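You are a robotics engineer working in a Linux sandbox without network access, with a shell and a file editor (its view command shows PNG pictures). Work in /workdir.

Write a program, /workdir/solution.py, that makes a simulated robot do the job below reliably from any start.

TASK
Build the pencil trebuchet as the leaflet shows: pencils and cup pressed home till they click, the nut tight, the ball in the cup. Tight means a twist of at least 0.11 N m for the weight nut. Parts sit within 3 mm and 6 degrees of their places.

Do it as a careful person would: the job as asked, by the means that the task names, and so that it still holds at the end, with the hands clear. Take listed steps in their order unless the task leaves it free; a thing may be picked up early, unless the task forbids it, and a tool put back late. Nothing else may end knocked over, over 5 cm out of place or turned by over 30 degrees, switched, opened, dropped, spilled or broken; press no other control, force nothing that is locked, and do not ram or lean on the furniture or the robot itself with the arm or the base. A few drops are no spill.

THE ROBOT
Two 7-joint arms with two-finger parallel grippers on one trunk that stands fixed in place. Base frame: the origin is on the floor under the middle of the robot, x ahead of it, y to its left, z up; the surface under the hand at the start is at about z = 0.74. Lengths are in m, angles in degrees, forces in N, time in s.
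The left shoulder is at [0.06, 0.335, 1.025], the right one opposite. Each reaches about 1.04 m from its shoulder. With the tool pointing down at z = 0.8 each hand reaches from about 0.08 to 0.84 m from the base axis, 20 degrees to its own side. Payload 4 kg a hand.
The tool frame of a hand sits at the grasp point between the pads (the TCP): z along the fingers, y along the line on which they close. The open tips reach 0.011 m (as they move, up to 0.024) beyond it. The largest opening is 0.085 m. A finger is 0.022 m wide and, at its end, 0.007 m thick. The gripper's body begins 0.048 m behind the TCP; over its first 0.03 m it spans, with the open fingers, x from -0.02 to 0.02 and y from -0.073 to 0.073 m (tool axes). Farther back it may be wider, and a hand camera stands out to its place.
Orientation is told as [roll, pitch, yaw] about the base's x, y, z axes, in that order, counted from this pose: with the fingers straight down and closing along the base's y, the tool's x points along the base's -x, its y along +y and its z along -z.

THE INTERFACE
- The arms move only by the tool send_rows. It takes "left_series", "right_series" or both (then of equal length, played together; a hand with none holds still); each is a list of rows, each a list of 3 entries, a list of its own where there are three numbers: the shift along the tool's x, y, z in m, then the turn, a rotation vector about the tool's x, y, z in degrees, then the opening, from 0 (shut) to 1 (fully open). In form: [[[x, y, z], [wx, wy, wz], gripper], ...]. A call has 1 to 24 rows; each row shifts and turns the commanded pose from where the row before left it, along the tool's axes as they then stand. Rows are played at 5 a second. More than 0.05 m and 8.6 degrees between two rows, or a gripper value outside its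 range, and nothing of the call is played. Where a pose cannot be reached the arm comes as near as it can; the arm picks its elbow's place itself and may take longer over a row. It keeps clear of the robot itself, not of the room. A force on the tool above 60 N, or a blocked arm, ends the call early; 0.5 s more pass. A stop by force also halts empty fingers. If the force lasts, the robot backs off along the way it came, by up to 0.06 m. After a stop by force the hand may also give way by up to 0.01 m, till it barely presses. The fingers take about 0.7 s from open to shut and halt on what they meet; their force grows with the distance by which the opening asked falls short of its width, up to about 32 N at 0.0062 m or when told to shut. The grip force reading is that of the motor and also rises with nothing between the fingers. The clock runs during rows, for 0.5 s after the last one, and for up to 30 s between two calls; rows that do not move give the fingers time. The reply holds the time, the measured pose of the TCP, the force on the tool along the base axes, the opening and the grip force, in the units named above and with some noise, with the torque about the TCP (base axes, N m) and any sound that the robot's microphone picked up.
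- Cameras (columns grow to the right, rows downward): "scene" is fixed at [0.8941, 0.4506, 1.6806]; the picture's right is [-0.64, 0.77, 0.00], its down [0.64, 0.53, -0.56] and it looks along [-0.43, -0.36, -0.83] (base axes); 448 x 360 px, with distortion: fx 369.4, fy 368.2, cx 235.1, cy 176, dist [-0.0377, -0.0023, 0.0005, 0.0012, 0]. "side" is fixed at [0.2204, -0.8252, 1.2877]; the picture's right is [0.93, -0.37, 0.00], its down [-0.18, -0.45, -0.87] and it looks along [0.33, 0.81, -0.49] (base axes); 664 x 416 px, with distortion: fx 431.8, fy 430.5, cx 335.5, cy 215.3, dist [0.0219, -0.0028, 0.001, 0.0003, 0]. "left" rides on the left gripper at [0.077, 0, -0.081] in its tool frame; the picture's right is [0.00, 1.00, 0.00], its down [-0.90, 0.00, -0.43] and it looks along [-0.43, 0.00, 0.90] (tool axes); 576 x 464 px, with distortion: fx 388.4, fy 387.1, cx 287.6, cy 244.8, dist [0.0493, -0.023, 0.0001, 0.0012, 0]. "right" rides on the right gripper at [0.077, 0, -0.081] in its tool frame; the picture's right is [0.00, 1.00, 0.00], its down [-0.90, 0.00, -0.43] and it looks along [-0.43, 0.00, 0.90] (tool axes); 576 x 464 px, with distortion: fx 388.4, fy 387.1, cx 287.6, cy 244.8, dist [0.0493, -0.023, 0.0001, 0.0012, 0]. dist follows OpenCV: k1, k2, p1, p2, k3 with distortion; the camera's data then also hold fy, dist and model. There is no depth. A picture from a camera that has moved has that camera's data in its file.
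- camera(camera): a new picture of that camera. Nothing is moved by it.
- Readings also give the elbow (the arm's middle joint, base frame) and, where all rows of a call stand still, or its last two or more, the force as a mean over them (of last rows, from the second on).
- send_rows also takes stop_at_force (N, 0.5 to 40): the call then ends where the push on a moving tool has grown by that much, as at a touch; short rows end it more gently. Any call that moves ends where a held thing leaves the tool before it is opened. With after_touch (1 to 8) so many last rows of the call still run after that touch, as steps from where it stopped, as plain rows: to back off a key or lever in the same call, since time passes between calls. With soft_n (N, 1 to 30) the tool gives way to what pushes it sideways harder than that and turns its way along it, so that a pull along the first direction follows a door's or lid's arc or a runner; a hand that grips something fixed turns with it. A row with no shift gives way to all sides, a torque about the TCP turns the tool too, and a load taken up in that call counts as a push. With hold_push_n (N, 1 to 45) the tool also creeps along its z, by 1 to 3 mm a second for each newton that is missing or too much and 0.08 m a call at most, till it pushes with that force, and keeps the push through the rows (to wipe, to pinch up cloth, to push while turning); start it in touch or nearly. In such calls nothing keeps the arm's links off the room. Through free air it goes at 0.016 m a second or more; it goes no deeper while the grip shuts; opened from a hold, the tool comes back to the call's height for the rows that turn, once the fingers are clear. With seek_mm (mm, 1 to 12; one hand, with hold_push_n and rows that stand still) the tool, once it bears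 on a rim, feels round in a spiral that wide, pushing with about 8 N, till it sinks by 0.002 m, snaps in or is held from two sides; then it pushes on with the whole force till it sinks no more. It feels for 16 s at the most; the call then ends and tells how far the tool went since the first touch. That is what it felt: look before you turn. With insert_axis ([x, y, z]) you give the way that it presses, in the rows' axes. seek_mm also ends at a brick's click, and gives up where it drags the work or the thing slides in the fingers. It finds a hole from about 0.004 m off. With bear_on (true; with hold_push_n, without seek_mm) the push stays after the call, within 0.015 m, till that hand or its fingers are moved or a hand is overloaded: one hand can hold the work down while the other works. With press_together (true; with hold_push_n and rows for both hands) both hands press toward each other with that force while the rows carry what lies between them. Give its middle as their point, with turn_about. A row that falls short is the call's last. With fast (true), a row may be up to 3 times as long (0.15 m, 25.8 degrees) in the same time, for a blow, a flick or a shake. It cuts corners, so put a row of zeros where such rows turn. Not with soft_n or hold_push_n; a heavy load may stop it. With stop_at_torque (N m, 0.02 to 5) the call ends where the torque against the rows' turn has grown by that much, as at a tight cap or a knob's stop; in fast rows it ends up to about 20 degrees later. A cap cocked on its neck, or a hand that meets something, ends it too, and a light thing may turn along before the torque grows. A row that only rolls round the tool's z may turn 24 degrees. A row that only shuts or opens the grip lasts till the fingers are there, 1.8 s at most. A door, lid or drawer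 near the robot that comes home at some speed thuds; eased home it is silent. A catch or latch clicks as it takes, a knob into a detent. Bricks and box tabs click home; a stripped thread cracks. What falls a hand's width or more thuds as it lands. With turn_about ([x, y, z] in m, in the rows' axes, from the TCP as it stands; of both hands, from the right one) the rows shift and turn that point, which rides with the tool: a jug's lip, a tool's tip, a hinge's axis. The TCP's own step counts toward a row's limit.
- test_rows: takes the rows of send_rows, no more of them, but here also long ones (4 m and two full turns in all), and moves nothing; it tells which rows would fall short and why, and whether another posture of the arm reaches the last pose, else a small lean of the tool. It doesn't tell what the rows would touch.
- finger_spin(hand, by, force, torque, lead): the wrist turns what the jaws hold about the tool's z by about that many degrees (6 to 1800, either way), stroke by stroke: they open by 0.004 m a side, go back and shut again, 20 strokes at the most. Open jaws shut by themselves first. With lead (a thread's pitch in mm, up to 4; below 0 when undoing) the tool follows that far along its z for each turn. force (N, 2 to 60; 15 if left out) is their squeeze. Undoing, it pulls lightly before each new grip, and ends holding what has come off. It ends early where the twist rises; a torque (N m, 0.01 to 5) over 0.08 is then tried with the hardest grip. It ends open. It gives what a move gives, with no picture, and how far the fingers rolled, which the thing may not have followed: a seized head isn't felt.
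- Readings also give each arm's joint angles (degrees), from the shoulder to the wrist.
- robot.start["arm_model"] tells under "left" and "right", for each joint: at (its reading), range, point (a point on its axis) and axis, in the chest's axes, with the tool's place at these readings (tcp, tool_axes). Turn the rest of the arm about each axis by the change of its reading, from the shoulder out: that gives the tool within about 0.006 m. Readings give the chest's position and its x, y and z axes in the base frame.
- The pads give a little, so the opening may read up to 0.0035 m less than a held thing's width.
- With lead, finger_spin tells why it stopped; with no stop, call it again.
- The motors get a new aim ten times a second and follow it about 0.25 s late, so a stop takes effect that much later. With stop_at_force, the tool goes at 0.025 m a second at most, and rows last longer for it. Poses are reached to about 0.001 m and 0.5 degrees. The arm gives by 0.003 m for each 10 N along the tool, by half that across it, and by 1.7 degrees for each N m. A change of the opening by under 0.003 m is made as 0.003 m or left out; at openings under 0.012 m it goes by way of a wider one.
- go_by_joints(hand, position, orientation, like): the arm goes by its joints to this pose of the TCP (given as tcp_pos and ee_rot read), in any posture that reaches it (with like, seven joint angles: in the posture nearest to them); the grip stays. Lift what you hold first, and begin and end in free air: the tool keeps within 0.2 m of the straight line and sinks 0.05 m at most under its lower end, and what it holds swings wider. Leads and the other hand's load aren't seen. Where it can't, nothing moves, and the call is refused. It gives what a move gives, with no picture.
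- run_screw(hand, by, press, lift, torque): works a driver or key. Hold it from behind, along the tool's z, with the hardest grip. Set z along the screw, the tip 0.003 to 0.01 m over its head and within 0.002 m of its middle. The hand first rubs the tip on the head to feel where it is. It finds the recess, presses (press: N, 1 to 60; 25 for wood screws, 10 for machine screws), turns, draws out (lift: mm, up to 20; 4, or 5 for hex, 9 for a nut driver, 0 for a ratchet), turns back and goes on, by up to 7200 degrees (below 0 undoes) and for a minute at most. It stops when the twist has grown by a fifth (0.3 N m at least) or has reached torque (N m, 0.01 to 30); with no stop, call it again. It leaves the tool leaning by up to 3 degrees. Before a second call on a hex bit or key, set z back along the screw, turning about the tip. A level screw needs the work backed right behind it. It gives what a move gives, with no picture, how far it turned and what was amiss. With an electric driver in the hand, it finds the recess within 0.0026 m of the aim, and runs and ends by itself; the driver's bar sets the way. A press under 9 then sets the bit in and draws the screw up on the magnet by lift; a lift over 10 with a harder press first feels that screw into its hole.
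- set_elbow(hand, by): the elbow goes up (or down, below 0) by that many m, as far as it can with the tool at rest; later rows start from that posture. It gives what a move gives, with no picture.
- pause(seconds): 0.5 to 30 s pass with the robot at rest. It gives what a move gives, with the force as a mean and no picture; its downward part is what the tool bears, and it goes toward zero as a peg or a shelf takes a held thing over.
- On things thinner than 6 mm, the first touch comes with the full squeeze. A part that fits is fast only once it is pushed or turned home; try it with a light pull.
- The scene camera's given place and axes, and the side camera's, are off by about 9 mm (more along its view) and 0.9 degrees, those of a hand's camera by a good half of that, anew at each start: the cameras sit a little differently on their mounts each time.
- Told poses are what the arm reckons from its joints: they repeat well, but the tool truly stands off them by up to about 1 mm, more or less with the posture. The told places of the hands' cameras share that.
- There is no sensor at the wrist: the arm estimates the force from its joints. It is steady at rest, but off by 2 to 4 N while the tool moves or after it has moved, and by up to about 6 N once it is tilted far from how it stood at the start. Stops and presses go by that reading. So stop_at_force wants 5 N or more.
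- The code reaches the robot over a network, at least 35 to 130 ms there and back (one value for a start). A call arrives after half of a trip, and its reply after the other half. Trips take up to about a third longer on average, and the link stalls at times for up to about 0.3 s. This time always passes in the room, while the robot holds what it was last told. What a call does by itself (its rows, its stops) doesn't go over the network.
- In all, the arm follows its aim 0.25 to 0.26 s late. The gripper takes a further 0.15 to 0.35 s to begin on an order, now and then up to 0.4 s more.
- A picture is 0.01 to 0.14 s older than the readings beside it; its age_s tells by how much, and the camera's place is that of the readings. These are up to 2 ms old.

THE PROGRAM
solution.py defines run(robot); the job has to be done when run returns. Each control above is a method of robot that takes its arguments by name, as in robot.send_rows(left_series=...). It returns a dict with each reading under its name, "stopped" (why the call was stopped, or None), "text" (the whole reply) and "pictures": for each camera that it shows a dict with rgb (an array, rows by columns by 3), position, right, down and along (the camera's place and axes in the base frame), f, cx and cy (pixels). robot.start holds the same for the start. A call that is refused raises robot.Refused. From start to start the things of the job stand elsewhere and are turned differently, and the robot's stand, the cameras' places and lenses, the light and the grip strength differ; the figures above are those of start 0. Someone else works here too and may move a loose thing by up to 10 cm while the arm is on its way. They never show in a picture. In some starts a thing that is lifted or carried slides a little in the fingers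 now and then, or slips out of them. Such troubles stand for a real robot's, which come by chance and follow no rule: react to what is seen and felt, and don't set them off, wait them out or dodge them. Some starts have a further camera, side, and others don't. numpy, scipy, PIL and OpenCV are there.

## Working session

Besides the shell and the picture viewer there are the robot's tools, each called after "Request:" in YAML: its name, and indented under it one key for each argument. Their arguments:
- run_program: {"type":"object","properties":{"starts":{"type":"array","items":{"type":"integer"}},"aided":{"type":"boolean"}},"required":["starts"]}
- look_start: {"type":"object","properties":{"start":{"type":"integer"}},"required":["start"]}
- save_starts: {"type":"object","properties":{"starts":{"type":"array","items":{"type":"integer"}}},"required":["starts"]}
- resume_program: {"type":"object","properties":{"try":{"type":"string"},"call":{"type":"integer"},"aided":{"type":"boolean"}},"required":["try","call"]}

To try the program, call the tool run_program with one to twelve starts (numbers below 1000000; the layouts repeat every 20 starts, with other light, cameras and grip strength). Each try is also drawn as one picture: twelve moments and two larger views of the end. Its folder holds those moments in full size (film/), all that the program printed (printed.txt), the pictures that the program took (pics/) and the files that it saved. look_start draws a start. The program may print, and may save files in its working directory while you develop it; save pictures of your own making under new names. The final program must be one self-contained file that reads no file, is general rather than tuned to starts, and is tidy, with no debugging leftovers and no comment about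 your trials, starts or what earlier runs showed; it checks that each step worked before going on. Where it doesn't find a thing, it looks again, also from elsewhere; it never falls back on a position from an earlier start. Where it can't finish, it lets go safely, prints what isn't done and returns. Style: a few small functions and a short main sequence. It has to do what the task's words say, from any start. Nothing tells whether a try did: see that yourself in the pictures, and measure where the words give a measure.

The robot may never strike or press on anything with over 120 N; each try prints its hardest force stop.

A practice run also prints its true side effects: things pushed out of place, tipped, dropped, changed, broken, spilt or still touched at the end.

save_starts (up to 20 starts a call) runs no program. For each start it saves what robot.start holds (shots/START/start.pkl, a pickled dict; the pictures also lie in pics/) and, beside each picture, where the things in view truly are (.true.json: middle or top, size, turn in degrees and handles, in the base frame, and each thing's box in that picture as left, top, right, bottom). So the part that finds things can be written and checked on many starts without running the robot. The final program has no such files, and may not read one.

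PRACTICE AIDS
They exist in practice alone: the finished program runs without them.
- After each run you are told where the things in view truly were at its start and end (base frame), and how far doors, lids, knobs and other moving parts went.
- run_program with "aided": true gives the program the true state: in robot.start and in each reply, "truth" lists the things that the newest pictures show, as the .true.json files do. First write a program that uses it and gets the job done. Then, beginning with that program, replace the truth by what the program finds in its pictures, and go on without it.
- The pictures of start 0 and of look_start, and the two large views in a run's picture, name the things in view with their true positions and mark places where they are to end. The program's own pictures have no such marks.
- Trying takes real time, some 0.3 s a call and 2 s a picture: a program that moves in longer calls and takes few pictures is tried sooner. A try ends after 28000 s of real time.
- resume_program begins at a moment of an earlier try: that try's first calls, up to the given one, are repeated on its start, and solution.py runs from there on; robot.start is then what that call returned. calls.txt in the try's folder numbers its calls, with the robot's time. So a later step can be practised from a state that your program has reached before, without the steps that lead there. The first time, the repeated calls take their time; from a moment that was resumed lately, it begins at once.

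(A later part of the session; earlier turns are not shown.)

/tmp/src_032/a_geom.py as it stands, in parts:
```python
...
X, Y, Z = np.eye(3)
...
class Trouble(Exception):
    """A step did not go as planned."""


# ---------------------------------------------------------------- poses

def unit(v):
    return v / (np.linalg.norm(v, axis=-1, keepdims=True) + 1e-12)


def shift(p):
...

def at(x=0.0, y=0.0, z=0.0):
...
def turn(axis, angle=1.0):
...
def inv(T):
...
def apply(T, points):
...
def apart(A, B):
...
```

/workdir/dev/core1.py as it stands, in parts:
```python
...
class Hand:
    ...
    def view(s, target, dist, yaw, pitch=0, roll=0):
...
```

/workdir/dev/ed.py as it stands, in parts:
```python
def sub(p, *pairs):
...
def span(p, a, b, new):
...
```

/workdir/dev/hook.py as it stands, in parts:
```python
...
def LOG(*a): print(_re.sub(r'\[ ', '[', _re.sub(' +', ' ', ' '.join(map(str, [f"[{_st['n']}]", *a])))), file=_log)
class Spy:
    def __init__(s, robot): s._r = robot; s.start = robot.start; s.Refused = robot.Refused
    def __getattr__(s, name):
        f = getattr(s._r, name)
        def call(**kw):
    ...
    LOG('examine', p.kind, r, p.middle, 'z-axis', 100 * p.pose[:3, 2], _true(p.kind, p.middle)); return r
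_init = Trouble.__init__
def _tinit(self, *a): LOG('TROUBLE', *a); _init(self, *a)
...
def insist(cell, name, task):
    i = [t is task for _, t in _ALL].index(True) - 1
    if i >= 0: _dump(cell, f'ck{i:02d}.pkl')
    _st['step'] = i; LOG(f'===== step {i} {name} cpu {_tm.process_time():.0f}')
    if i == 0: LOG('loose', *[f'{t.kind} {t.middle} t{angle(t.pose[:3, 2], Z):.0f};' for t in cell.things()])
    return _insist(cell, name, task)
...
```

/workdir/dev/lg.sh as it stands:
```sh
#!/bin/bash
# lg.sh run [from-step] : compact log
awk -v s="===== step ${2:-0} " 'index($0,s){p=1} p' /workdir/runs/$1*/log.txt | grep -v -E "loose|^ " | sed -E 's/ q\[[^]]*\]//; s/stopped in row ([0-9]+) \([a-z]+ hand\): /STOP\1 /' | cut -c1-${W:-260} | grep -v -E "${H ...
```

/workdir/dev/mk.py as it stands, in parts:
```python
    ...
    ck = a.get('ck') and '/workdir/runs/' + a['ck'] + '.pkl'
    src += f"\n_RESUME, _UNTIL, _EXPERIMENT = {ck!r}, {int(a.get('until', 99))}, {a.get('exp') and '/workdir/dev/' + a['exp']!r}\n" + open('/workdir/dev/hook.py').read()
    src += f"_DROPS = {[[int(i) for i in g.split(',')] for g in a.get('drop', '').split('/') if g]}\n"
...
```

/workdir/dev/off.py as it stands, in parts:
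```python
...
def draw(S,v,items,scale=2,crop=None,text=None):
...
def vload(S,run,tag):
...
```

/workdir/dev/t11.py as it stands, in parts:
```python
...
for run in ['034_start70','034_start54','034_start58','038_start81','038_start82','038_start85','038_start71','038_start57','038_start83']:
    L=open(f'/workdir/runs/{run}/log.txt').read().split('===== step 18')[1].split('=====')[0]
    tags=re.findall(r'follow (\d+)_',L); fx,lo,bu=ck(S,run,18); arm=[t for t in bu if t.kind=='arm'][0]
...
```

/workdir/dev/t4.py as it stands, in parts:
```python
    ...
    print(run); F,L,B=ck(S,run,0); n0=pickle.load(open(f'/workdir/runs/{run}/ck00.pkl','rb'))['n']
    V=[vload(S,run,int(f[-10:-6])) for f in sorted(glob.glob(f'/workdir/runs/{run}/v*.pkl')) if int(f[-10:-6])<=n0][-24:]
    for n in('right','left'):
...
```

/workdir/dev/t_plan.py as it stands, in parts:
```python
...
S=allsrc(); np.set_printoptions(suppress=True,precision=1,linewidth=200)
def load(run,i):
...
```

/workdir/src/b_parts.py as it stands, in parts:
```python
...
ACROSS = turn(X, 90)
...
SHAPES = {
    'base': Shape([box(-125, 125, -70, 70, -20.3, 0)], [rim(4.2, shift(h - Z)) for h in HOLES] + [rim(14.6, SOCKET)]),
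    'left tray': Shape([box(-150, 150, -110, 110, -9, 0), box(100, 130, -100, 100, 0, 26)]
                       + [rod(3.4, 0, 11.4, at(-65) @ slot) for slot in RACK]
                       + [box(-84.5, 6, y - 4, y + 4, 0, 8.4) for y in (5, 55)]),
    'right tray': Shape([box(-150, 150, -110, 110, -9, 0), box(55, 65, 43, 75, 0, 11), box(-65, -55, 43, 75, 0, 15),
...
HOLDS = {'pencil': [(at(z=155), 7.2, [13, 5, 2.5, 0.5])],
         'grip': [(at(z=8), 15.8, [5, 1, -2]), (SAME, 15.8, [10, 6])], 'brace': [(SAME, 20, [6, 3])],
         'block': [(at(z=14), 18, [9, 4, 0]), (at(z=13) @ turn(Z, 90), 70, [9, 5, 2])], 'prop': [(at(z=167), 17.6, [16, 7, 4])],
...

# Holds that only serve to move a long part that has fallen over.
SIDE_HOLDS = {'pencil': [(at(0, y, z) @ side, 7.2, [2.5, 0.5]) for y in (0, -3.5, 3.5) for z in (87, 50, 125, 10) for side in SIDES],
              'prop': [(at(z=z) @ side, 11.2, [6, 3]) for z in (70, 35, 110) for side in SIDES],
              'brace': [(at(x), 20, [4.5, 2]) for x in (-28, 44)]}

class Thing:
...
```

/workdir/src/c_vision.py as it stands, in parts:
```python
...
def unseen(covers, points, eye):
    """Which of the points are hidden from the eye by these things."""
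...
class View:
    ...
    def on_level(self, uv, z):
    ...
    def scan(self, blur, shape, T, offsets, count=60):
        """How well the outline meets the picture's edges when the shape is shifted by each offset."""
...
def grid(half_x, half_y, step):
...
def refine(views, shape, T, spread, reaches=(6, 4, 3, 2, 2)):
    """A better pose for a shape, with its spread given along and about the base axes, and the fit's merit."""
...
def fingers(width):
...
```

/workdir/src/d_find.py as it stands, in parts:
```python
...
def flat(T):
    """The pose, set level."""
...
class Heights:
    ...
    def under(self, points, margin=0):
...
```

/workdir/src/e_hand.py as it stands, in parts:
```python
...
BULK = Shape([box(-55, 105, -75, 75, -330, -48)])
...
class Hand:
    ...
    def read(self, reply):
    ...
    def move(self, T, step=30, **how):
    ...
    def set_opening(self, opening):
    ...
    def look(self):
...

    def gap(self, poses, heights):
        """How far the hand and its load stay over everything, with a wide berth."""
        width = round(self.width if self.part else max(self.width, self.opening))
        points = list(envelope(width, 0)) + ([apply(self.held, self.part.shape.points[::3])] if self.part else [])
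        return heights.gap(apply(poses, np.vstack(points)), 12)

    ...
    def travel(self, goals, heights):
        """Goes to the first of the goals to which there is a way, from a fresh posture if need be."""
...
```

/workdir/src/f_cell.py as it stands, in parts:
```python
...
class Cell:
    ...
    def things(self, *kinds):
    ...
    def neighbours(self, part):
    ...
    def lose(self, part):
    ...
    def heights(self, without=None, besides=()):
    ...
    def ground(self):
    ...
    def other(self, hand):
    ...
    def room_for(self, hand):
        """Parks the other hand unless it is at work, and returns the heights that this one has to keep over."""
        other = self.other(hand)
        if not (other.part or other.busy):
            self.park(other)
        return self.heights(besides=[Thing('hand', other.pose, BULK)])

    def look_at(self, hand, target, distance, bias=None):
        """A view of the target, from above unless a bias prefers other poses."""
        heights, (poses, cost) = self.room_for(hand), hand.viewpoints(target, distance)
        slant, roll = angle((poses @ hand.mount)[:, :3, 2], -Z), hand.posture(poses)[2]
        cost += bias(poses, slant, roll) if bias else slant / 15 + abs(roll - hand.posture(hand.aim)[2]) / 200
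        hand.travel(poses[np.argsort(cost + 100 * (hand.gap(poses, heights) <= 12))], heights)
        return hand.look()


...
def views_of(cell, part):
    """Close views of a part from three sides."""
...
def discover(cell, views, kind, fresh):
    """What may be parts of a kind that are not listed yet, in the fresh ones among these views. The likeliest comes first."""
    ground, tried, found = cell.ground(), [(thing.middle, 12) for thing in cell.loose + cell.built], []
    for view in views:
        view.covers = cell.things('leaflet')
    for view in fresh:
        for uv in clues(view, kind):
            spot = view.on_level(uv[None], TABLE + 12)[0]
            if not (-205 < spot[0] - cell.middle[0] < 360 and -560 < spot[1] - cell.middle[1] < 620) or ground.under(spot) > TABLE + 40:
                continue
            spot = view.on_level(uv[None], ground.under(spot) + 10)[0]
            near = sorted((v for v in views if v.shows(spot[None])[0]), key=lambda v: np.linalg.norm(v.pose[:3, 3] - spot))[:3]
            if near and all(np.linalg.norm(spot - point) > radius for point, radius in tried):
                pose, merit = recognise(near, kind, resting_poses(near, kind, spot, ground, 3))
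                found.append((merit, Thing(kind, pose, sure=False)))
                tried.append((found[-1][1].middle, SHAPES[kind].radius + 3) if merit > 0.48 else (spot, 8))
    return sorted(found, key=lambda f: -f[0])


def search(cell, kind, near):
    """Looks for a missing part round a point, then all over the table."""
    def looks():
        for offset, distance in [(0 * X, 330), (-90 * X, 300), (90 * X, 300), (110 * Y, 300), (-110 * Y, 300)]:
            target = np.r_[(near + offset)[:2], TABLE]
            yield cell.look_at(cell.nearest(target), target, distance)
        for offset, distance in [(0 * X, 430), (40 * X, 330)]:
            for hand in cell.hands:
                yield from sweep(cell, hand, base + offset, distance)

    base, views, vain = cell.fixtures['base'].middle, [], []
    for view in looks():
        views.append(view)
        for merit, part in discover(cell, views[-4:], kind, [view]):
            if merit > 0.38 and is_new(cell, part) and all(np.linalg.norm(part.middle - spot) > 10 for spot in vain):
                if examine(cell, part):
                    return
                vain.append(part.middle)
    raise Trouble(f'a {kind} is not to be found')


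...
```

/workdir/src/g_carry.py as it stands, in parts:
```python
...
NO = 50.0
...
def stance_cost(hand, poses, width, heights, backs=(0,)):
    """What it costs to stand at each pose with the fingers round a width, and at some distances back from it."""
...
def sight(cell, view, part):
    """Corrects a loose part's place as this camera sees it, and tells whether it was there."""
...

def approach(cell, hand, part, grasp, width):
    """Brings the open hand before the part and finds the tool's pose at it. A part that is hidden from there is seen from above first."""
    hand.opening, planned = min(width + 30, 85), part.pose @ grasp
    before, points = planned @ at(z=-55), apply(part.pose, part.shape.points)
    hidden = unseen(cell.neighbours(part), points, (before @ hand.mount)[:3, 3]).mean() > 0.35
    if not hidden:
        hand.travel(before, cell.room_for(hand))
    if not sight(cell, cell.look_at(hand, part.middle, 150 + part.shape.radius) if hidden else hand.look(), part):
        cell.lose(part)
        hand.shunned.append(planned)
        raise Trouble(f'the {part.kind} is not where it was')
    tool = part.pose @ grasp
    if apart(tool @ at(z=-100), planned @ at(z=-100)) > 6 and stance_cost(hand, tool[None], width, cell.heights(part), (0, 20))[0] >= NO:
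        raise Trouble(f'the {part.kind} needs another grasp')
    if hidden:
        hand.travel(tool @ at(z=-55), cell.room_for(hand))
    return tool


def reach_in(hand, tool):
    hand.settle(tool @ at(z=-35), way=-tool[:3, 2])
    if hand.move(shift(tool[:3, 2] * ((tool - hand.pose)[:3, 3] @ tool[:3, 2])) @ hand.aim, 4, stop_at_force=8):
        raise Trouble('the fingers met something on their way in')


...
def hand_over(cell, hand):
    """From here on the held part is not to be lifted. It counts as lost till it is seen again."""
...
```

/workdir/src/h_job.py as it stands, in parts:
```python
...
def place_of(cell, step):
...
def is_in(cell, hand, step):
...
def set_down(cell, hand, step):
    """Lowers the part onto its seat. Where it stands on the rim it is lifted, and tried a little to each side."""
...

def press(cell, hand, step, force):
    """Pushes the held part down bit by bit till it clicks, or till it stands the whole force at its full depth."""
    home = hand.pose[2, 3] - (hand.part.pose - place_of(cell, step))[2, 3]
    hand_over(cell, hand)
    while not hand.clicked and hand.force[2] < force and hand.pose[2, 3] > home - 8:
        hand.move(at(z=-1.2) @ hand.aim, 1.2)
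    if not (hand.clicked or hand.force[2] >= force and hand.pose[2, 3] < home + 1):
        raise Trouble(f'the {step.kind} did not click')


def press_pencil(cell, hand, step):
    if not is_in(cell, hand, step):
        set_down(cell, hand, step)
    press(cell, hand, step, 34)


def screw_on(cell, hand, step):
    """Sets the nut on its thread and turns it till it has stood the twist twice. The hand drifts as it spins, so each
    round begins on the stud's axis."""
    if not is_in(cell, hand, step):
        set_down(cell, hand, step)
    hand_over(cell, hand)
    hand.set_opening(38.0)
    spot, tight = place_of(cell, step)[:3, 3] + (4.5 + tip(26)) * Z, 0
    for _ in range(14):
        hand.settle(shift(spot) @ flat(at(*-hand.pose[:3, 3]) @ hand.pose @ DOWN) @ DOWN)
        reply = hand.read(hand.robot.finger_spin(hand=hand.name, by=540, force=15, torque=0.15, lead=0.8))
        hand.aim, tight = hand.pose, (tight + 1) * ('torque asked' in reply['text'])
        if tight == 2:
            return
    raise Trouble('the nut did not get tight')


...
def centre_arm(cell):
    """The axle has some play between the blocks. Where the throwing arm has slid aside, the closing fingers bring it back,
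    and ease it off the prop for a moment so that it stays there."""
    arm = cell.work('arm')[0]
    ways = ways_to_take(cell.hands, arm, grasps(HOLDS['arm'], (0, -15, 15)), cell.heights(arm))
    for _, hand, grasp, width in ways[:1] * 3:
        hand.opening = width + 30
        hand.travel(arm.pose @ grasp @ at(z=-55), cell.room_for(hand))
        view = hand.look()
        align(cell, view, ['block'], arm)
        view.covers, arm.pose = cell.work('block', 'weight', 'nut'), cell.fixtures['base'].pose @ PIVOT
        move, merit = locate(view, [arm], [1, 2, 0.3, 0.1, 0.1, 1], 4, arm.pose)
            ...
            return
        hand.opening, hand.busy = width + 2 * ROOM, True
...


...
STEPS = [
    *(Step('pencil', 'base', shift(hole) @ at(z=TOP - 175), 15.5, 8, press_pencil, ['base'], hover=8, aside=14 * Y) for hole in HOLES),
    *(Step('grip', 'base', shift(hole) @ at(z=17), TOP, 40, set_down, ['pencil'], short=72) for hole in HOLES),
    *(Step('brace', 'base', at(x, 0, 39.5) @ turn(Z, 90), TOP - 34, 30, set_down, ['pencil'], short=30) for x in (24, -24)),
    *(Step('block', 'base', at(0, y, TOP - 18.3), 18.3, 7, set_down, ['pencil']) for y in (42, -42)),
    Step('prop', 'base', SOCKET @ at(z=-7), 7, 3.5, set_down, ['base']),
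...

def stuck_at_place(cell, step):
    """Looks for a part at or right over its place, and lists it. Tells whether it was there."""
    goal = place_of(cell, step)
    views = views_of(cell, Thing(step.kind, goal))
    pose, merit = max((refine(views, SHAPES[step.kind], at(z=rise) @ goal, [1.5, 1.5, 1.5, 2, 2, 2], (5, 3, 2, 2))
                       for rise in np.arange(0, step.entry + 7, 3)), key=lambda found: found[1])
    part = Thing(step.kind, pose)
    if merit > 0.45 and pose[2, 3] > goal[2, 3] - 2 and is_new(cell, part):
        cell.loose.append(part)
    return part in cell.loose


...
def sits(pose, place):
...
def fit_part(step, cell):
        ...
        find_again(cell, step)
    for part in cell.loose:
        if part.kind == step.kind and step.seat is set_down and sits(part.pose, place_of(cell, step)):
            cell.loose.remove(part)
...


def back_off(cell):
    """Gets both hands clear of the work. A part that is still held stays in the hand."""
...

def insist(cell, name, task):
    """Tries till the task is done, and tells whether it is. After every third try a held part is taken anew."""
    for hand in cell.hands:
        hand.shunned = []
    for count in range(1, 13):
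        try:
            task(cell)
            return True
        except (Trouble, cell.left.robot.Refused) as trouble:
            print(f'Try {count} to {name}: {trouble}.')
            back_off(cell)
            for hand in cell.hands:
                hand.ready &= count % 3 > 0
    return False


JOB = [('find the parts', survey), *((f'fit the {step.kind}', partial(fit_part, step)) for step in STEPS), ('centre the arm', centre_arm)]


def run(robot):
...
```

```bash
cd /workdir/dev; python3 - <<'E'
from ed import *
sub('src/b_parts.py',"(at(z=8), 15.8, [5, 1, -2])","(at(z=8), 15.8, [5, 1.5])",
"# Holds that only serve to move a long part that has fallen over.","# Holds that only serve to move a part that has fallen over.",
"              'brace': [(at(x), 20, [4.5, 2]) for x in (-28, 44)]}","              'brace': [(at(x), 20, [4.5, 2]) for x in (-28, 44)], 'grip': [(ACROSS, 34, [5, 1, -2.5])]}")
sub('src/a_geom.py','''    """A step did not go as planned."""
''','''    """A step did not go as planned."""
    tries = 1


class Missing(Trouble):
    """A search of the whole table was in vain."""
    tries = 4
''')
sub('src/f_cell.py',"raise Trouble(f'a {kind} is not to be found')","raise Missing(f'a {kind} is not to be found')",
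"return self.heights(besides=[Thing('hand', other.pose, BULK)])\n\n    def look_at","return self.heights(besides=[Thing('hand', other.pose, BULK)] + [self.lost] * bool(self.lost))\n\n    def look_at",
"""            spot = view.on_level(uv[None], ground.under(spot) + 10)[0]
""","""            if unseen(cell.things(kind), spot[None], view.pose[:3, 3]).any():
                continue
            spot = view.on_level(uv[None], ground.under(spot) + 10)[0]
""")
span('src/h_job.py','def press(cell','def screw_on','''def press(cell, hand, step, force):
    """Pushes the held part down bit by bit till it clicks, stands the whole force or slides in the fingers."""
    home = hand.pose[2, 3] - (hand.part.pose - place_of(cell, step))[2, 3]
    floor = home - 14
    hand_over(cell, hand)
    while not hand.clicked and hand.force[2] < force and hand.pose[2, 3] > floor:
        hand.move(at(z=-1.2) @ hand.aim, 1.2)
        floor = max(floor, hand.pose[2, 3] - 6) if hand.force[2] > 9 else floor
    if not (hand.clicked or hand.force[2] >= force and hand.pose[2, 3] < home + 1):
        raise Trouble(f'the {step.kind} did not click')


def press_pencil(cell, hand, step):
    if is_in(cell, hand, step):
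        hand.move(flat(hand.part.pose) @ inv(hand.held), 2)
    else:
        set_down(cell, hand, step)
    press(cell, hand, step, 34)


''')
span('src/h_job.py','def stuck_at_place','    part = Thing(step.kind, pose)','''def stuck_at_place(cell, step):
    """Looks for a part at or right over its place, and lists it. A pencil that has not clicked leans in its hole."""
    goal, shape = place_of(cell, step), SHAPES[step.kind]
    views = views_of(cell, Thing(step.kind, goal))
    poses = shift(np.outer(np.arange(0, step.entry + 7, 3), Z)) @ goal
    if step.kind == 'pencil':
        poses = at(z=1) @ goal @ turn(grid(8, 8, 1))
    poses = sorted(poses, key=lambda T: -sum(view.scan(1.5, shape, T, 0 * Z[None])[0] for view in views))[:12]
    pose, merit = max((refine(views, shape, T, [1.5, 1.5, 1.2, 2, 2, 2], (5, 3, 2, 2)) for T in poses), key=lambda found: found[1])
''')
sub('src/h_job.py',"""    for part in cell.loose:
        if part.kind == step.kind and step.seat is set_down and sits(""","""    fast = step.seat is set_down or any(hand.clicked for hand in cell.hands)
    for part in cell.loose:
        if part.kind == step.kind and fast and sits(""")
span('src/h_job.py','def insist','JOB = [','''def insist(cell, name, task):
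    """Tries till the task is done, and tells whether it is. After every third try a held part is taken anew."""
    tries = 0
    for hand in cell.hands:
        hand.shunned, hand.clicked = [], False
    while tries < 12:
        try:
            task(cell)
            return True
        except (Trouble, cell.left.robot.Refused) as trouble:
            tries += getattr(trouble, 'tries', 1)
            print(f'While trying to {name}: {trouble}.')
            back_off(cell)
            for hand in cell.hands:
                hand.ready &= tries % 3 > 0
    return False


''')
sub('dev/hook.py',"_init = Trouble.__init__","""_stuck = stuck_at_place
def stuck_at_place(cell, step):
    r = _stuck(cell, step); p = cell.loose[-1]
    LOG('examine at place', step.kind, r, *([(p.pose - place_of(cell, step))[:3, 3], 100 * p.pose[:3, 2]] if r else [])); return r
_init = Trouble.__init__""")
E
cat > t_st.py <<'E'
from t_plan import *
import time
for run,i,tags in (('045_start1029',0,None),('045_start1026',None,None)):
    log=open(f'/workdir/runs/{run}/log.txt').read().split('\n')
    step=None
    for k,l in enumerate(log):
        if '===== step' in l: step=int(l.split()[3])
        if 'did not click' in l:
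            n=int(l[1:l.index(']')]); T=sorted(int(f[-10:-6]) for f in glob.glob(f'/workdir/runs/{run}/v*.pkl')); T=[t for t in T if t>n][:3]
            cell=load(run,step); V=[vload(S,run,t) for t in T]; st=S.STEPS[step]
            for v in V: v.covers=cell.neighbours(S.Thing('pencil',S.place_of(cell,st)))
            S.views_of=lambda c,p:V; t=time.time(); r=S.stuck_at_place(cell,st); p=cell.loose[-1]
            print(run,n,r,(p.pose-S.place_of(cell,st))[:3,3],100*p.pose[:3,2],time.time()-t)
            cv2.imwrite(f'/tmp/s{n}.png',np.hstack([draw(S,v,[(p.shape,p.pose)] if r else [],1) for v in V]))
E
python3 t_st.py
```

```text
045_start1029 187 True [0.5 1.3 1.3] [-5.6 -4.5 99.7] 1.2062861919403076
045_start1026 371 True [ 0.2 -0.5  1. ] [ -0.6   0.6 100. ] 0.8711206912994385
045_start1026 414 False [ -97.9 -162.7    6.9] [-2.6 -7.4 99.7] 0.9167861938476562
045_start1026 552 True [-0.5  0.1  0.8] [ -0.1   0.  100. ] 0.9007678031921387
```

```bash
cd /workdir/dev; python3 -c "
import cv2,numpy as np
cv2.imwrite('/tmp/a.png',cv2.resize(np.vstack([cv2.imread(f'/tmp/s{n}.png') for n in (187,371)]),None,fx=.8,fy=.8,interpolation=cv2.INTER_AREA))"
```

```text
(no output)
```

View /tmp/a.png

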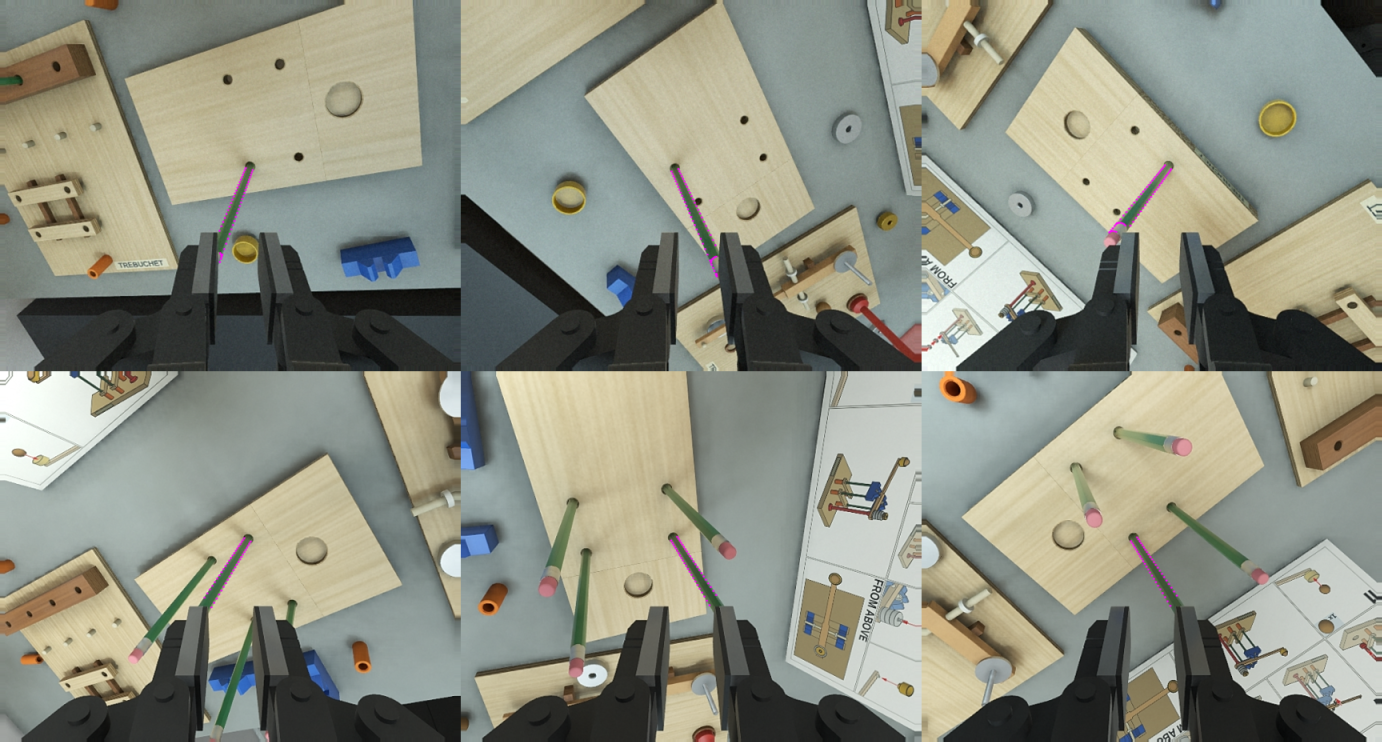

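```bash
cd /workdir/dev; python3 - <<'E'
from ed import *
sub('src/e_hand.py','''    def gap(self, poses, heights):
        """How far the hand and its load stay over everything, with a wide berth."""
        width = round(self.width if self.part else max(self.width, self.opening))''','''    def gap(self, poses, heights, opening=0):
        """How far the hand and its load stay over everything, with a wide berth."""
        width = round(self.width if self.part else max(self.width, self.opening, opening))''')
sub('src/f_cell.py','''(hand.gap(poses, heights) <= 12))], heights)
        return hand.look()''','''(hand.gap(poses, heights, 85) <= 12))], heights)
        if not hand.part and hand.opening < 85:
            hand.set_opening(85.0)
        return hand.look()''')
span('src/g_carry.py','def approach','def reach_in','''def stand_before(cell, hand, tool, width):
    hand.opening = min(width + 30, 85)
    hand.travel(tool @ at(z=-55), cell.room_for(hand))


def approach(cell, hand, part, grasp, width):
    """Brings the open hand before the part and finds the tool's pose at it. A part that is hidden from there is seen from above first."""
    planned, points = part.pose @ grasp, apply(part.pose, part.shape.points)
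    hidden = unseen(cell.neighbours(part), points, (planned @ at(z=-55) @ hand.mount)[:3, 3]).mean() > 0.35
    if not hidden:
        stand_before(cell, hand, planned, width)
    if not sight(cell, cell.look_at(hand, part.middle, 150 + part.shape.radius) if hidden else hand.look(), part):
        cell.lose(part)
        hand.shunned.append(planned)
        raise Trouble(f'the {part.kind} is not where it was')
    tool = part.pose @ grasp
    if apart(tool @ at(z=-100), planned @ at(z=-100)) > 6 and stance_cost(hand, tool[None], width, cell.heights(part), (0, 20))[0] >= NO:
        raise Trouble(f'the {part.kind} needs another grasp')
    if hidden:
        stand_before(cell, hand, tool, width)
    return tool


''')
sub('src/h_job.py',"""        hand.opening = width + 30
        hand.travel(arm.pose @ grasp @ at(z=-55), cell.room_for(hand))
""","""        stand_before(cell, hand, arm.pose @ grasp, width)
""")
E
python3 mk.py drop=0,1/2,3/4,5,6,7 until=8
```

```text
1648 lines
```

Request:
run_program:
  starts: [1029,1026,1056,1004,1007,1011]

```text
start 1029: the program ran to its end; ended at 1148 s after 699 calls; force stops 0; side effects: none; picture: runs/046_start1029/film.png
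truly, at the start (base frame, m): trebuchet base middle [0.42, -0.067, 0.751], turned -89.0 degrees; pencil grip middle [0.274, 0.193, 0.766], turned 147.0 degrees; pencil grip middle [0.58, 0.206, 0.757], turned -86.0 degrees; pencil grip middle [0.558, 0.058, 0.757], turned 117.0 degrees; pencil grip middle [0.355, 0.354, 0.757], turned 4.0 degrees; cross brace middle [0.388, 0.228, 0.762], turned 0.0 degrees; bearing block middle [0.528, 0.336, 0.759], turned -174.0 degrees; cross brace middle [0.333, 0.228, 0.762], turned 0.0 degrees; bearing block middle [0.254, -0.151, 0.759], turned 99.0 degrees; red prop middle [0.5, -0.418, 0.835], turned -93.0 degrees; throwing arm middle [0.393, -0.282, 0.79], turned -3.0 degrees; steel weight middle [0.57, -0.129, 0.744], turned 8.0 degrees; steel weight middle [0.304, -0.285, 0.753], turned 87.0 degrees; steel weight middle [0.519, -0.534, 0.744], turned 16.0 degrees; cork ball middle [0.445, -0.372, 0.76], turned 7.0 degrees; green pencil middle [0.515, 0.276, 0.838], turned -90.0 degrees
truly, at the end (base frame, m): trebuchet base middle [0.42, -0.067, 0.751], turned -89.0 degrees; pencil grip middle [0.379, -0.092, 0.779], turned 111.0 degrees; pencil grip middle [0.462, -0.09, 0.779], turned 25.0 degrees; pencil grip middle [0.378, -0.044, 0.779], turned 123.0 degrees; pencil grip middle [0.462, -0.042, 0.779], turned -64.0 degrees; cross brace middle [0.388, 0.228, 0.762], turned 0.0 degrees; bearing block middle [0.528, 0.336, 0.759], turned -174.0 degrees; cross brace middle [0.333, 0.228, 0.762], turned 0.0 degrees; bearing block middle [0.254, -0.151, 0.759], turned 99.0 degrees; red prop middle [0.5, -0.418, 0.835], turned -93.0 degrees; throwing arm middle [0.393, -0.282, 0.79], turned -3.0 degrees; steel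 weight middle [0.57, -0.129, 0.744], turned 8.0 degrees; steel weight middle [0.304, -0.285, 0.753], turned 87.0 degrees; steel weight middle [0.519, -0.534, 0.744], turned 16.0 degrees; cork ball middle [0.445, -0.372, 0.76], turned 7.0 degrees; green pencil middle [0.378, -0.092, 0.834], turned -134.0 degrees
While trying to fit the pencil: dropped on purpose.
While trying to fit the pencil: the pencil did not click.
While trying to fit the pencil: dropped on purpose.
While trying to fit the pencil: the pencil did not click.
While trying to fit the grip: dropped on purpose.
The trebuchet is built.
step 7 calls 699 t 1147.8 cpu 226

start 1026: the program ran to its end; ended at 1400 s after 910 calls; force stops 0; side effects: none; picture: runs/046_start1026/film.png
truly, at the start (base frame, m): trebuchet base middle [0.572, 0.071, 0.751], turned -84.0 degrees; pencil grip middle [0.426, 0.371, 0.766], turned 61.0 degrees; pencil grip middle [0.723, 0.395, 0.757], turned 112.0 degrees; pencil grip middle [0.58, 0.488, 0.748], turned -14.0 degrees; pencil grip middle [0.444, 0.003, 0.757], turned -48.0 degrees; cross brace middle [0.524, 0.384, 0.762], turned -1.0 degrees; bearing block middle [0.421, 0.06, 0.759], turned 2.0 degrees; cross brace middle [0.469, 0.385, 0.762], turned -1.0 degrees; bearing block middle [0.456, 0.157, 0.759], turned 84.0 degrees; red prop middle [0.66, -0.273, 0.835], turned -90.0 degrees; throwing arm middle [0.546, -0.143, 0.79], turned 0.0 degrees; steel weight middle [0.519, -0.112, 0.753], turned 109.0 degrees; steel weight middle [0.8, -0.268, 0.744], turned 80.0 degrees; steel weight middle [0.59, -0.296, 0.753], turned 25.0 degrees; cork ball middle [0.368, -0.155, 0.751], turned -123.0 degrees; green pencil middle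 [0.652, 0.431, 0.838], turned -91.0 degrees
truly, at the end (base frame, m): trebuchet base middle [0.572, 0.07, 0.751], turned -84.0 degrees; pencil grip middle [0.611, 0.099, 0.779], turned 52.0 degrees; pencil grip middle [0.533, 0.042, 0.779], turned 18.0 degrees; pencil grip middle [0.617, 0.051, 0.779], turned 116.0 degrees; pencil grip middle [0.528, 0.09, 0.779], turned -24.0 degrees; cross brace middle [0.524, 0.384, 0.762], turned -1.0 degrees; bearing block middle [0.421, 0.06, 0.759], turned 2.0 degrees; cross brace middle [0.469, 0.385, 0.762], turned -1.0 degrees; bearing block middle [0.456, 0.157, 0.759], turned 84.0 degrees; red prop middle [0.66, -0.273, 0.835], turned -90.0 degrees; throwing arm middle [0.546, -0.143, 0.79], turned 0.0 degrees; steel weight middle [0.519, -0.112, 0.753], turned 109.0 degrees; steel weight middle [0.8, -0.268, 0.744], turned 80.0 degrees; steel weight middle [0.59, -0.296, 0.753], turned 25.0 degrees; cork ball middle [0.368, -0.155, 0.751], turned -123.0 degrees; green pencil middle [0.616, 0.051, 0.834], turned -82.0 degrees
While trying to fit the pencil: dropped on purpose.
While trying to fit the pencil: dropped on purpose.
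While trying to fit the pencil: the pencil did not go in.
While trying to fit the pencil: the pencil sits badly in the fingers.
While trying to fit the pencil: the pencil did not click.
While trying to fit the pencil: the pencil did not click.
While trying to fit the grip: dropped on purpose.
While trying to fit the grip: the fingers missed the grip.
The trebuchet is built.
step 7 calls 910 t 1400.2 cpu 264

start 1056: the program ran to its end; ended at 1175 s after 697 calls; force stops 0; side effects: none; picture: runs/046_start1056/film.png
truly, at the start (base frame, m): trebuchet base middle [0.534, 0.075, 0.751], turned -94.0 degrees; pencil grip middle [0.521, 0.22, 0.755], turned -112.0 degrees; pencil grip middle [0.701, 0.438, 0.757], turned -57.0 degrees; pencil grip middle [0.413, 0.179, 0.757], turned -160.0 degrees; pencil grip middle [0.335, 0.338, 0.757], turned 71.0 degrees; cross brace middle [0.488, 0.378, 0.762], turned 0.0 degrees; bearing block middle [0.677, 0.273, 0.759], turned -97.0 degrees; cross brace middle [0.433, 0.378, 0.762], turned 0.0 degrees; bearing block middle [0.663, 0.196, 0.759], turned 154.0 degrees; red prop middle [0.61, -0.273, 0.835], turned -90.0 degrees; throwing arm middle [0.496, -0.143, 0.79], turned 0.0 degrees; steel weight middle [0.369, 0.055, 0.744], turned -72.0 degrees; steel weight middle [0.331, -0.097, 0.744], turned 14.0 degrees; steel weight middle [0.456, -0.186, 0.753], turned 85.0 degrees; cork ball middle [0.384, -0.237, 0.76], turned -38.0 degrees; green pencil middle [0.615, 0.426, 0.838], turned -90.0 degrees
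truly, at the end (base frame, m): trebuchet base middle [0.534, 0.075, 0.751], turned -94.0 degrees; pencil grip middle [0.574, 0.048, 0.779], turned -172.0 degrees; pencil grip middle [0.493, 0.102, 0.779], turned -133.0 degrees; pencil grip middle [0.576, 0.096, 0.779], turned -139.0 degrees; pencil grip middle [0.49, 0.054, 0.779], turned 34.0 degrees; cross brace middle [0.488, 0.378, 0.762], turned 0.0 degrees; bearing block middle [0.677, 0.273, 0.759], turned -97.0 degrees; cross brace middle [0.433, 0.378, 0.762], turned 0.0 degrees; bearing block middle [0.663, 0.196, 0.759], turned 154.0 degrees; red prop middle [0.61, -0.273, 0.835], turned -90.0 degrees; throwing arm middle [0.496, -0.143, 0.79], turned 0.0 degrees; steel weight middle [0.369, 0.055, 0.744], turned -72.0 degrees; steel weight middle [0.331, -0.097, 0.744], turned 14.0 degrees; steel weight middle [0.456, -0.186, 0.753], turned 85.0 degrees; cork ball middle [0.384, -0.237, 0.76], turned -38.0 degrees; green pencil middle [0.574, 0.048, 0.834], turned -71.0 degrees
While trying to fit the pencil: dropped on purpose.
While trying to fit the pencil: dropped on purpose.
While trying to fit the pencil: a part slipped in the fingers.
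While trying to fit the grip: dropped on purpose.
The trebuchet is built.
step 7 calls 697 t 1175.3 cpu 260

start 1004: the program ran to its end; ended at 722 s after 378 calls; force stops 7, the hardest at 70 N; side effects: none; picture: runs/046_start1004/film.png
truly, at the start (base frame, m): trebuchet base middle [0.415, 0.072, 0.751], turned -90.0 degrees; pencil grip middle [0.263, 0.361, 0.766], turned -115.0 degrees; pencil grip middle [0.247, 0.44, 0.766], turned 102.0 degrees; pencil grip middle [0.255, 0.055, 0.757], turned -110.0 degrees; pencil grip middle [0.652, 0.439, 0.757], turned 163.0 degrees; cross brace middle [0.37, 0.377, 0.762], turned 2.0 degrees; bearing block middle [0.235, 0.218, 0.766], turned 82.0 degrees; cross brace middle [0.315, 0.375, 0.762], turned 2.0 degrees; bearing block middle [0.31, 0.158, 0.759], turned -75.0 degrees; red prop middle [0.51, -0.273, 0.835], turned -90.0 degrees; throwing arm middle [0.396, -0.143, 0.79], turned 0.0 degrees; steel weight middle [0.482, -0.1, 0.753], turned 41.0 degrees; steel weight middle [0.444, -0.237, 0.753], turned 76.0 degrees; steel weight middle [0.39, -0.382, 0.744], turned -37.0 degrees; cork ball middle [0.217, -0.017, 0.751], turned -154.0 degrees; green pencil middle [0.494, 0.43, 0.838], turned -88.0 degrees
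truly, at the end (base frame, m): trebuchet base middle [0.42, 0.135, 0.751], turned -85.0 degrees; pencil grip middle [0.262, 0.376, 0.766], turned -112.0 degrees; pencil grip middle [0.242, 0.454, 0.766], turned 104.0 degrees; pencil grip middle [0.255, 0.055, 0.757], turned -110.0 degrees; pencil grip middle [0.652, 0.439, 0.757], turned 163.0 degrees; cross brace middle [0.368, 0.396, 0.762], turned 5.0 degrees; bearing block middle [0.236, 0.22, 0.765], turned 81.0 degrees; cross brace middle [0.313, 0.392, 0.762], turned 5.0 degrees; bearing block middle [0.31, 0.158, 0.759], turned -75.0 degrees; red prop middle [0.51, -0.273, 0.835], turned -90.0 degrees; throwing arm middle [0.396, -0.143, 0.79], turned 0.0 degrees; steel weight middle [0.482, -0.1, 0.753], turned 41.0 degrees; steel weight middle [0.444, -0.237, 0.753], turned 76.0 degrees; steel weight middle [0.39, -0.382, 0.744], turned -37.0 degrees; cork ball middle [0.217, -0.017, 0.751], turned -154.0 degrees; green pencil middle [0.44, 0.281, 0.763], turned -37.0 degrees
While trying to fit the pencil: dropped on purpose.
While trying to fit the pencil: dropped on purpose.
While trying to fit the pencil: the pencil is not where it was.
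While trying to fit the pencil: the pencil is not where it was.
While trying to fit the pencil: a part slipped in the fingers.
While trying to fit the pencil: the fingers met something on their way in.
While trying to fit the pencil: the right arm was held up.
While trying to fit the pencil: the right arm was held up.
While trying to fit the pencil: the right arm was held up.
While trying to fit the pencil: the right arm was held up.
While trying to fit the pencil: the right arm was held up.
While trying to fit the pencil: the right arm was held up.
While trying to fit the pencil: the right arm was held up.
Not done: fit the pencil, fit the pencil, fit the grip, fit the grip, fit the grip, fit the grip.
step 2 calls 378 t 722.5 cpu 276

start 1007: the program ran to its end; ended at 1262 s after 721 calls; force stops 0; side effects: none; picture: runs/046_start1007/film.png
truly, at the start (base frame, m): trebuchet base middle [0.565, 0.022, 0.751], turned -90.0 degrees; pencil grip middle [0.723, 0.118, 0.757], turned -47.0 degrees; pencil grip middle [0.679, 0.079, 0.757], turned -142.0 degrees; pencil grip middle [0.629, 0.34, 0.766], turned -153.0 degrees; pencil grip middle [0.692, 0.234, 0.766], turned 13.0 degrees; cross brace middle [0.538, 0.328, 0.762], turned 0.0 degrees; bearing block middle [0.408, 0.283, 0.768], turned 119.0 degrees; cross brace middle [0.483, 0.328, 0.762], turned 0.0 degrees; bearing block middle [0.527, 0.459, 0.759], turned -55.0 degrees; red prop middle [0.66, -0.323, 0.835], turned -90.0 degrees; throwing arm middle [0.546, -0.193, 0.79], turned 0.0 degrees; steel weight middle [0.702, -0.022, 0.744], turned 65.0 degrees; steel weight middle [0.406, -0.443, 0.744], turned -133.0 degrees; steel weight middle [0.405, -0.019, 0.744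], turned -78.0 degrees; cork ball middle [0.586, -0.33, 0.76], turned -130.0 degrees; green pencil middle [0.665, 0.376, 0.838], turned -90.0 degrees
truly, at the end (base frame, m): trebuchet base middle [0.566, 0.022, 0.751], turned -91.0 degrees; pencil grip middle [0.609, 0.045, 0.779], turned -77.0 degrees; pencil grip middle [0.608, -0.002, 0.779], turned 152.0 degrees; pencil grip middle [0.525, 0.046, 0.779], turned 177.0 degrees; pencil grip middle [0.524, -0.002, 0.779], turned 36.0 degrees; cross brace middle [0.538, 0.328, 0.762], turned 0.0 degrees; bearing block middle [0.408, 0.283, 0.768], turned 119.0 degrees; cross brace middle [0.483, 0.328, 0.762], turned 0.0 degrees; bearing block middle [0.527, 0.459, 0.759], turned -55.0 degrees; red prop middle [0.66, -0.323, 0.835], turned -90.0 degrees; throwing arm middle [0.546, -0.193, 0.79], turned 0.0 degrees; steel weight middle [0.702, -0.022, 0.744], turned 65.0 degrees; steel weight middle [0.406, -0.443, 0.744], turned -133.0 degrees; steel weight middle [0.405, -0.019, 0.744], turned -78.0 degrees; cork ball middle [0.586, -0.33, 0.76], turned -130.0 degrees; green pencil middle [0.608, -0.003, 0.834], turned 42.0 degrees
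While trying to fit the pencil: dropped on purpose.
While trying to fit the pencil: dropped on purpose.
While trying to fit the grip: dropped on purpose.
The trebuchet is built.
step 7 calls 721 t 1262.1 cpu 289

start 1011: the program ran to its end; ended at 1144 s after 710 calls; force stops 0; side effects: none; picture: runs/046_start1011/film.png
truly, at the start (base frame, m): trebuchet base middle [0.53, -0.007, 0.751], turned -89.0 degrees; pencil grip middle [0.59, 0.148, 0.766], turned -9.0 degrees; pencil grip middle [0.403, 0.006, 0.757], turned 6.0 degrees; pencil grip middle [0.675, 0.169, 0.748], turned -99.0 degrees; pencil grip middle [0.644, 0.244, 0.766], turned 22.0 degrees; cross brace middle [0.488, 0.278, 0.762], turned 0.0 degrees; bearing block middle [0.397, 0.061, 0.759], turned -4.0 degrees; cross brace middle [0.433, 0.278, 0.762], turned 0.0 degrees; bearing block middle [0.377, -0.091, 0.759], turned 120.0 degrees; red prop middle [0.598, -0.382, 0.835], turned -90.0 degrees; throwing arm middle [0.484, -0.252, 0.79], turned 0.0 degrees; steel weight middle [0.434, -0.214, 0.753], turned 44.0 degrees; steel weight middle [0.745, -0.428, 0.744], turned 54.0 degrees; steel weight middle [0.369, -0.246, 0.753], turned 27.0 degrees; cork ball middle [0.482, -0.471, 0.751], turned 142.0 degrees; green pencil middle [0.615, 0.326, 0.838], turned -90.0 degrees
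truly, at the end (base frame, m): trebuchet base middle [0.53, -0.007, 0.751], turned -89.0 degrees; pencil grip middle [0.572, 0.018, 0.779], turned -47.0 degrees; pencil grip middle [0.489, -0.032, 0.779], turned -118.0 degrees; pencil grip middle [0.573, -0.029, 0.779], turned 125.0 degrees; pencil grip middle [0.487, 0.016, 0.779], turned 5.0 degrees; cross brace middle [0.488, 0.278, 0.762], turned 0.0 degrees; bearing block middle [0.397, 0.061, 0.759], turned -4.0 degrees; cross brace middle [0.433, 0.278, 0.762], turned 0.0 degrees; bearing block middle [0.377, -0.091, 0.759], turned 120.0 degrees; red prop middle [0.598, -0.382, 0.835], turned -90.0 degrees; throwing arm middle [0.484, -0.252, 0.79], turned 0.0 degrees; steel weight middle [0.434, -0.214, 0.753], turned 44.0 degrees; steel weight middle [0.745, -0.428, 0.744], turned 54.0 degrees; steel weight middle [0.369, -0.246, 0.753], turned 27.0 degrees; cork ball middle [0.482, -0.471, 0.751], turned 142.0 degrees; green pencil middle [0.573, -0.03, 0.834], turned -10.0 degrees
While trying to fit the pencil: dropped on purpose.
While trying to fit the pencil: dropped on purpose.
While trying to fit the grip: dropped on purpose.
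The trebuchet is built.
step 7 calls 710 t 1144.0 cpu 222
```

```bash
cd /workdir/dev; HIDE=xxx W=210 ./lg.sh 046_start1004 2 | grep -v -E "set_|\] test|TROUBLE a part sl" | awk '/dropped on/{p=1} p' | grep -v -E "w0.0|w9.9" | sed -n '22,90p'
```

```text
[281] send r24 [481.3 60.8 915.1] r[38.4 -19.3 73.9] F[-0.7 -1.1 -1.3] w37.4 g0.1 | 
[282] send r8 [483.3 135.7 830.8] r[48.7 -10.3 59.5] F[-1.7 -4.1 1.8] w38.2 g0.8 | 
[285] locate 0285_r pencil 1 merit 0.34 at [440.1 242. 764.3] d [-0.7 4.6 0. ] rot [-0. 0. -0.9] 
[285] TROUBLE the pencil is not where it was
[287] send r24 [482.7 138.3 870.4] r[48.4 -10. 59.5] F[-1.3 -1.2 -1.2] w36.7 g0.1 | STOP3 the held thing left the tool; the commanded pose is now the measured one
[289] send r24 [472.1 -310.9 1011.6] r[-2.6 -7.8 161.1] F[-0.3 0.1 -0.8] w36.7 g0.1 | 
[290] send r5 [469.7 -400.7 1040.6] r[-0.1 0.1 -180. ] F[0.7 0.6 -0.4] w36.7 g0.0 | 
[292] send l13 [426. 194.5 896.8] r[-15.3 0.4 120.3] F[1.1 1.6 0.5] w84.6 g0.1 | 
[296] send l13 [459.1 280.7 896.3] r[14.5 0.1 -164.8] F[-1.5 0.5 -0.2] w84.6 g0.0 | 
[300] send l16 [412.9 281.7 894.4] r[-0.3 -9.6 -59.7] F[-0.2 0.3 -1.3] w84.6 g0.0 | 
[302] examine pencil True [440.6 272.2 764.4] z-axis [-40.5 -91.4 0.7] 
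[304] send l19 [470.6 400.4 1038.7] r[0.2 -0.3 -179.9] F[-0.2 1.2 -1.6] w84.6 g0.0 | 
[306] send r24 [392.1 40.7 955.6] r[18.8 26.3 -119.8] F[0.9 1.1 0.5] w36.7 g0.1 | 
[307] send r13 [365.4 195. 822.7] r[37. 24.2 -96.3] F[1.2 -1.5 1.2] w36.7 g0.1 | 
[310] locate 0310_r pencil 1 merit 0.73 at [439.6 266.4 764.4] d [-1. -5.8 0. ] rot [-0. 0. 1.4] 
[311] send r5 [379.1 192.6 808.4] r[37. 24.2 -94.9] F[0.3 -0.4 1.9] w14.8 g0.0 | 
[312] send r4 [378.3 194.2 808.4] r[37. 24.2 -94.9] F[-0.3 -1.4 2.9] w14.8 g0.0 | 
[313] send r4 [378.7 192.9 808.7] r[37. 24.2 -94.9] F[0.1 -0.4 2. ] w14.8 g0.1 | 
[314] send r4 [378.2 194.5 808.9] r[37. 24.2 -94.9] F[0.5 0.2 2. ] w14.8 g0.0 | 
[315] send r9 force=8 [395.6 201.4 791.5] r[37. 24.2 -94.9] F[1.3 0.2 2.9] w14.8 g0.1 | STOP9 ; 
[315] TROUBLE the fingers met something on their way in
[316] send r1 [394.5 201.5 790.9] r[37.2 24.3 -94.8] F[2.1 0.5 4.3] w25.0 g0.1 | 
[317] send r1 [394.4 201.5 790.9] r[37.1 24.3 -94.8] F[2.2 0.6 4.3] w25.0 g0.1 | 
[318] send r4 [365.7 188.6 822.7] r[37. 24.3 -94.8] F[1.3 0.5 0.2] w25.0 g0.1 | 
[320] send r24 [427.4 -160.3 952.2] r[2.4 17.4 -148.1] F[-0.1 0.1 -0.8] w25.0 g0.1 | 
[321] send r12 [470.7 -401.2 1040.8] r[-0.1 0. 180. ] F[0.5 -0.4 -0.5] w25.0 g0.1 | 
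[323] send l7 [457.7 310.4 895.9] r[14.6 0.1 -164.8] F[1.1 1.5 -0.8] w84.6 g0.0 | 
[327] send l13 [425.2 223.9 897.7] r[-15. 0.6 120.2] F[0.5 1.1 -1.1] w84.6 g0.0 | 
[331] send l24 [414.1 307. 891.3] r[-4.9 -14. -61.3] F[0. 1.4 0.4] w84.6 g0.1 | 
[332] send l5 [411.4 320.8 890.3] r[-15.7 -9.5 -29.4] F[0.2 1. -3.2] w84.6 g0.1 | 
[334] examine pencil False [439.6 266.4 764.4] z-axis [-38.2 -92.4 0.7] 
[336] send l17 [403.3 231.8 956.4] r[-0.4 30.2 -134.7] F[-0.2 -0.6 -0.8] w84.6 g0.1 | 
[340] send l13 [449.4 306.2 896.8] r[-15.8 0.2 -59.8] F[0.7 1.5 -0.3] w84.6 g0.0 | 
[345] send l18 [464.1 230.5 897.2] r[-15.1 -0.1 -179.6] F[-1.1 0.5 0.1] w84.6 g0.1 | 
[349] send l19 [400.2 225.3 894.9] r[-0.3 -9.6 45. ] F[0.3 -0.1 -0.8] w84.6 g0.1 | 
[351] examine pencil True [434.7 263.5 758.4] z-axis [-47.2 -87.8 7.5] 
[353] send l22 [470.9 401. 1038.9] r[0.5 0. -179.8] F[-0.8 0.6 0.2] w84.6 g0.0 | 
[355] send r24 [399.7 58.9 962. ] r[1.4 20.8 -129.4] F[0.5 -1.8 -0.8] w37.4 g0.1 | 
[356] send r12 [392.7 177.5 881.3] r[8.6 26.4 -114.3] F[0.5 -1.2 0.8] w37.4 g0.0 | stops so far: 1, the hardest at 70 N / STOP12 the force on the tool passed its limit at 70 N (the readings are from after the s
[357] send r5 [387.1 120.8 925.9] r[4.5 23.7 -121.9] F[-0.7 1.4 -2. ] w37.8 g1.1 | stops so far: 1, the hardest at 70 N
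[357] TROUBLE the right arm was held up
[359] send r7 [390.7 176.2 879.4] r[8.5 26.2 -114.8] F[0.3 -1. 0.5] w37.4 g0.1 | stops so far: 2, the hardest at 70 N / STOP7 the force on the tool passed its limit at 65 N (the readings are from after the stop
[360] send r4 [385.7 121.1 927.7] r[4.4 24.1 -122. ] F[-0.7 0.6 0.3] w37.8 g0.8 | stops so far: 2, the hardest at 70 N
[360] TROUBLE the right arm was held up
[362] send r7 [391.1 173.2 880.2] r[8.6 26.3 -115.6] F[-0.3 -1.5 0.7] w37.4 g0.1 | stops so far: 3, the hardest at 70 N / STOP6 the force on the tool passed its limit at 68 N (the readings are from after the st
[363] send r4 [383.6 121.6 928.1] r[4.6 24.4 -121.5] F[-1.7 0.3 1.2] w37.8 g0.7 | stops so far: 3, the hardest at 70 N
[363] TROUBLE the right arm was held up
[365] send r7 [387.5 170.8 882.5] r[8.3 26.9 -115.7] F[-1.7 -4.2 5. ] w37.4 g0.0 | stops so far: 4, the hardest at 70 N / STOP6 the force on the tool passed its limit at 67 N (the readings are from after the st
[366] send r4 [381.8 122.9 928.4] r[4.2 24.6 -121.5] F[-2. 2. -0.8] w37.8 g1.3 | stops so far: 4, the hardest at 70 N
[366] TROUBLE the right arm was held up
[368] send r7 [389.2 171.8 883.1] r[8.6 26.9 -115.1] F[-1.9 -3.7 4.9] w37.4 g0.1 | stops so far: 5, the hardest at 70 N / STOP7 the force on the tool passed its limit at 66 N (the readings are from after the st
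[369] send r4 [380.4 124.2 927.2] r[4.4 24.7 -121.2] F[-0.2 -0.2 -0.1] w37.4 g0.4 | stops so far: 5, the hardest at 70 N
[369] TROUBLE the right arm was held up
[371] send r7 [385.7 177.1 878.9] r[8.1 27.3 -115.2] F[-3.3 -4.5 2.7] w37.4 g0.1 | stops so far: 6, the hardest at 70 N / STOP7 the force on the tool passed its limit at 64 N (the readings are from after the st
[372] send r5 [380.6 124.8 927.5] r[4.4 24.6 -121. ] F[0.2 -0.3 0.2] w37.4 g0.1 | stops so far: 6, the hardest at 70 N
[372] TROUBLE the right arm was held up
[374] send r8 [383.2 176.2 878.5] r[8.5 28.6 -114.6] F[-2.5 -4.3 3. ] w37.4 g0.0 | stops so far: 7, the hardest at 70 N / STOP8 the force on the tool passed its limit at 64 N (the readings are from after the st
[375] send r5 [379.9 126.1 927.9] r[4.4 24.1 -120.8] F[0.1 -0.5 0.3] w37.4 g0.2 | stops so far: 7, the hardest at 70 N
[375] TROUBLE the right arm was held up
[377] send r24 [470.2 -401.6 1038.5] r[0. -0.1 179.9] F[-0.9 0.5 -0.9] w37.4 g0.0 | stops so far: 7, the hardest at 70 N
[378] send r1 [469.9 -400.4 1038.6] r[0.1 0. 180. ] F[-1.1 0.1 -0.5] w37.4 g0.1 | stops so far: 7, the hardest at 70 N
```

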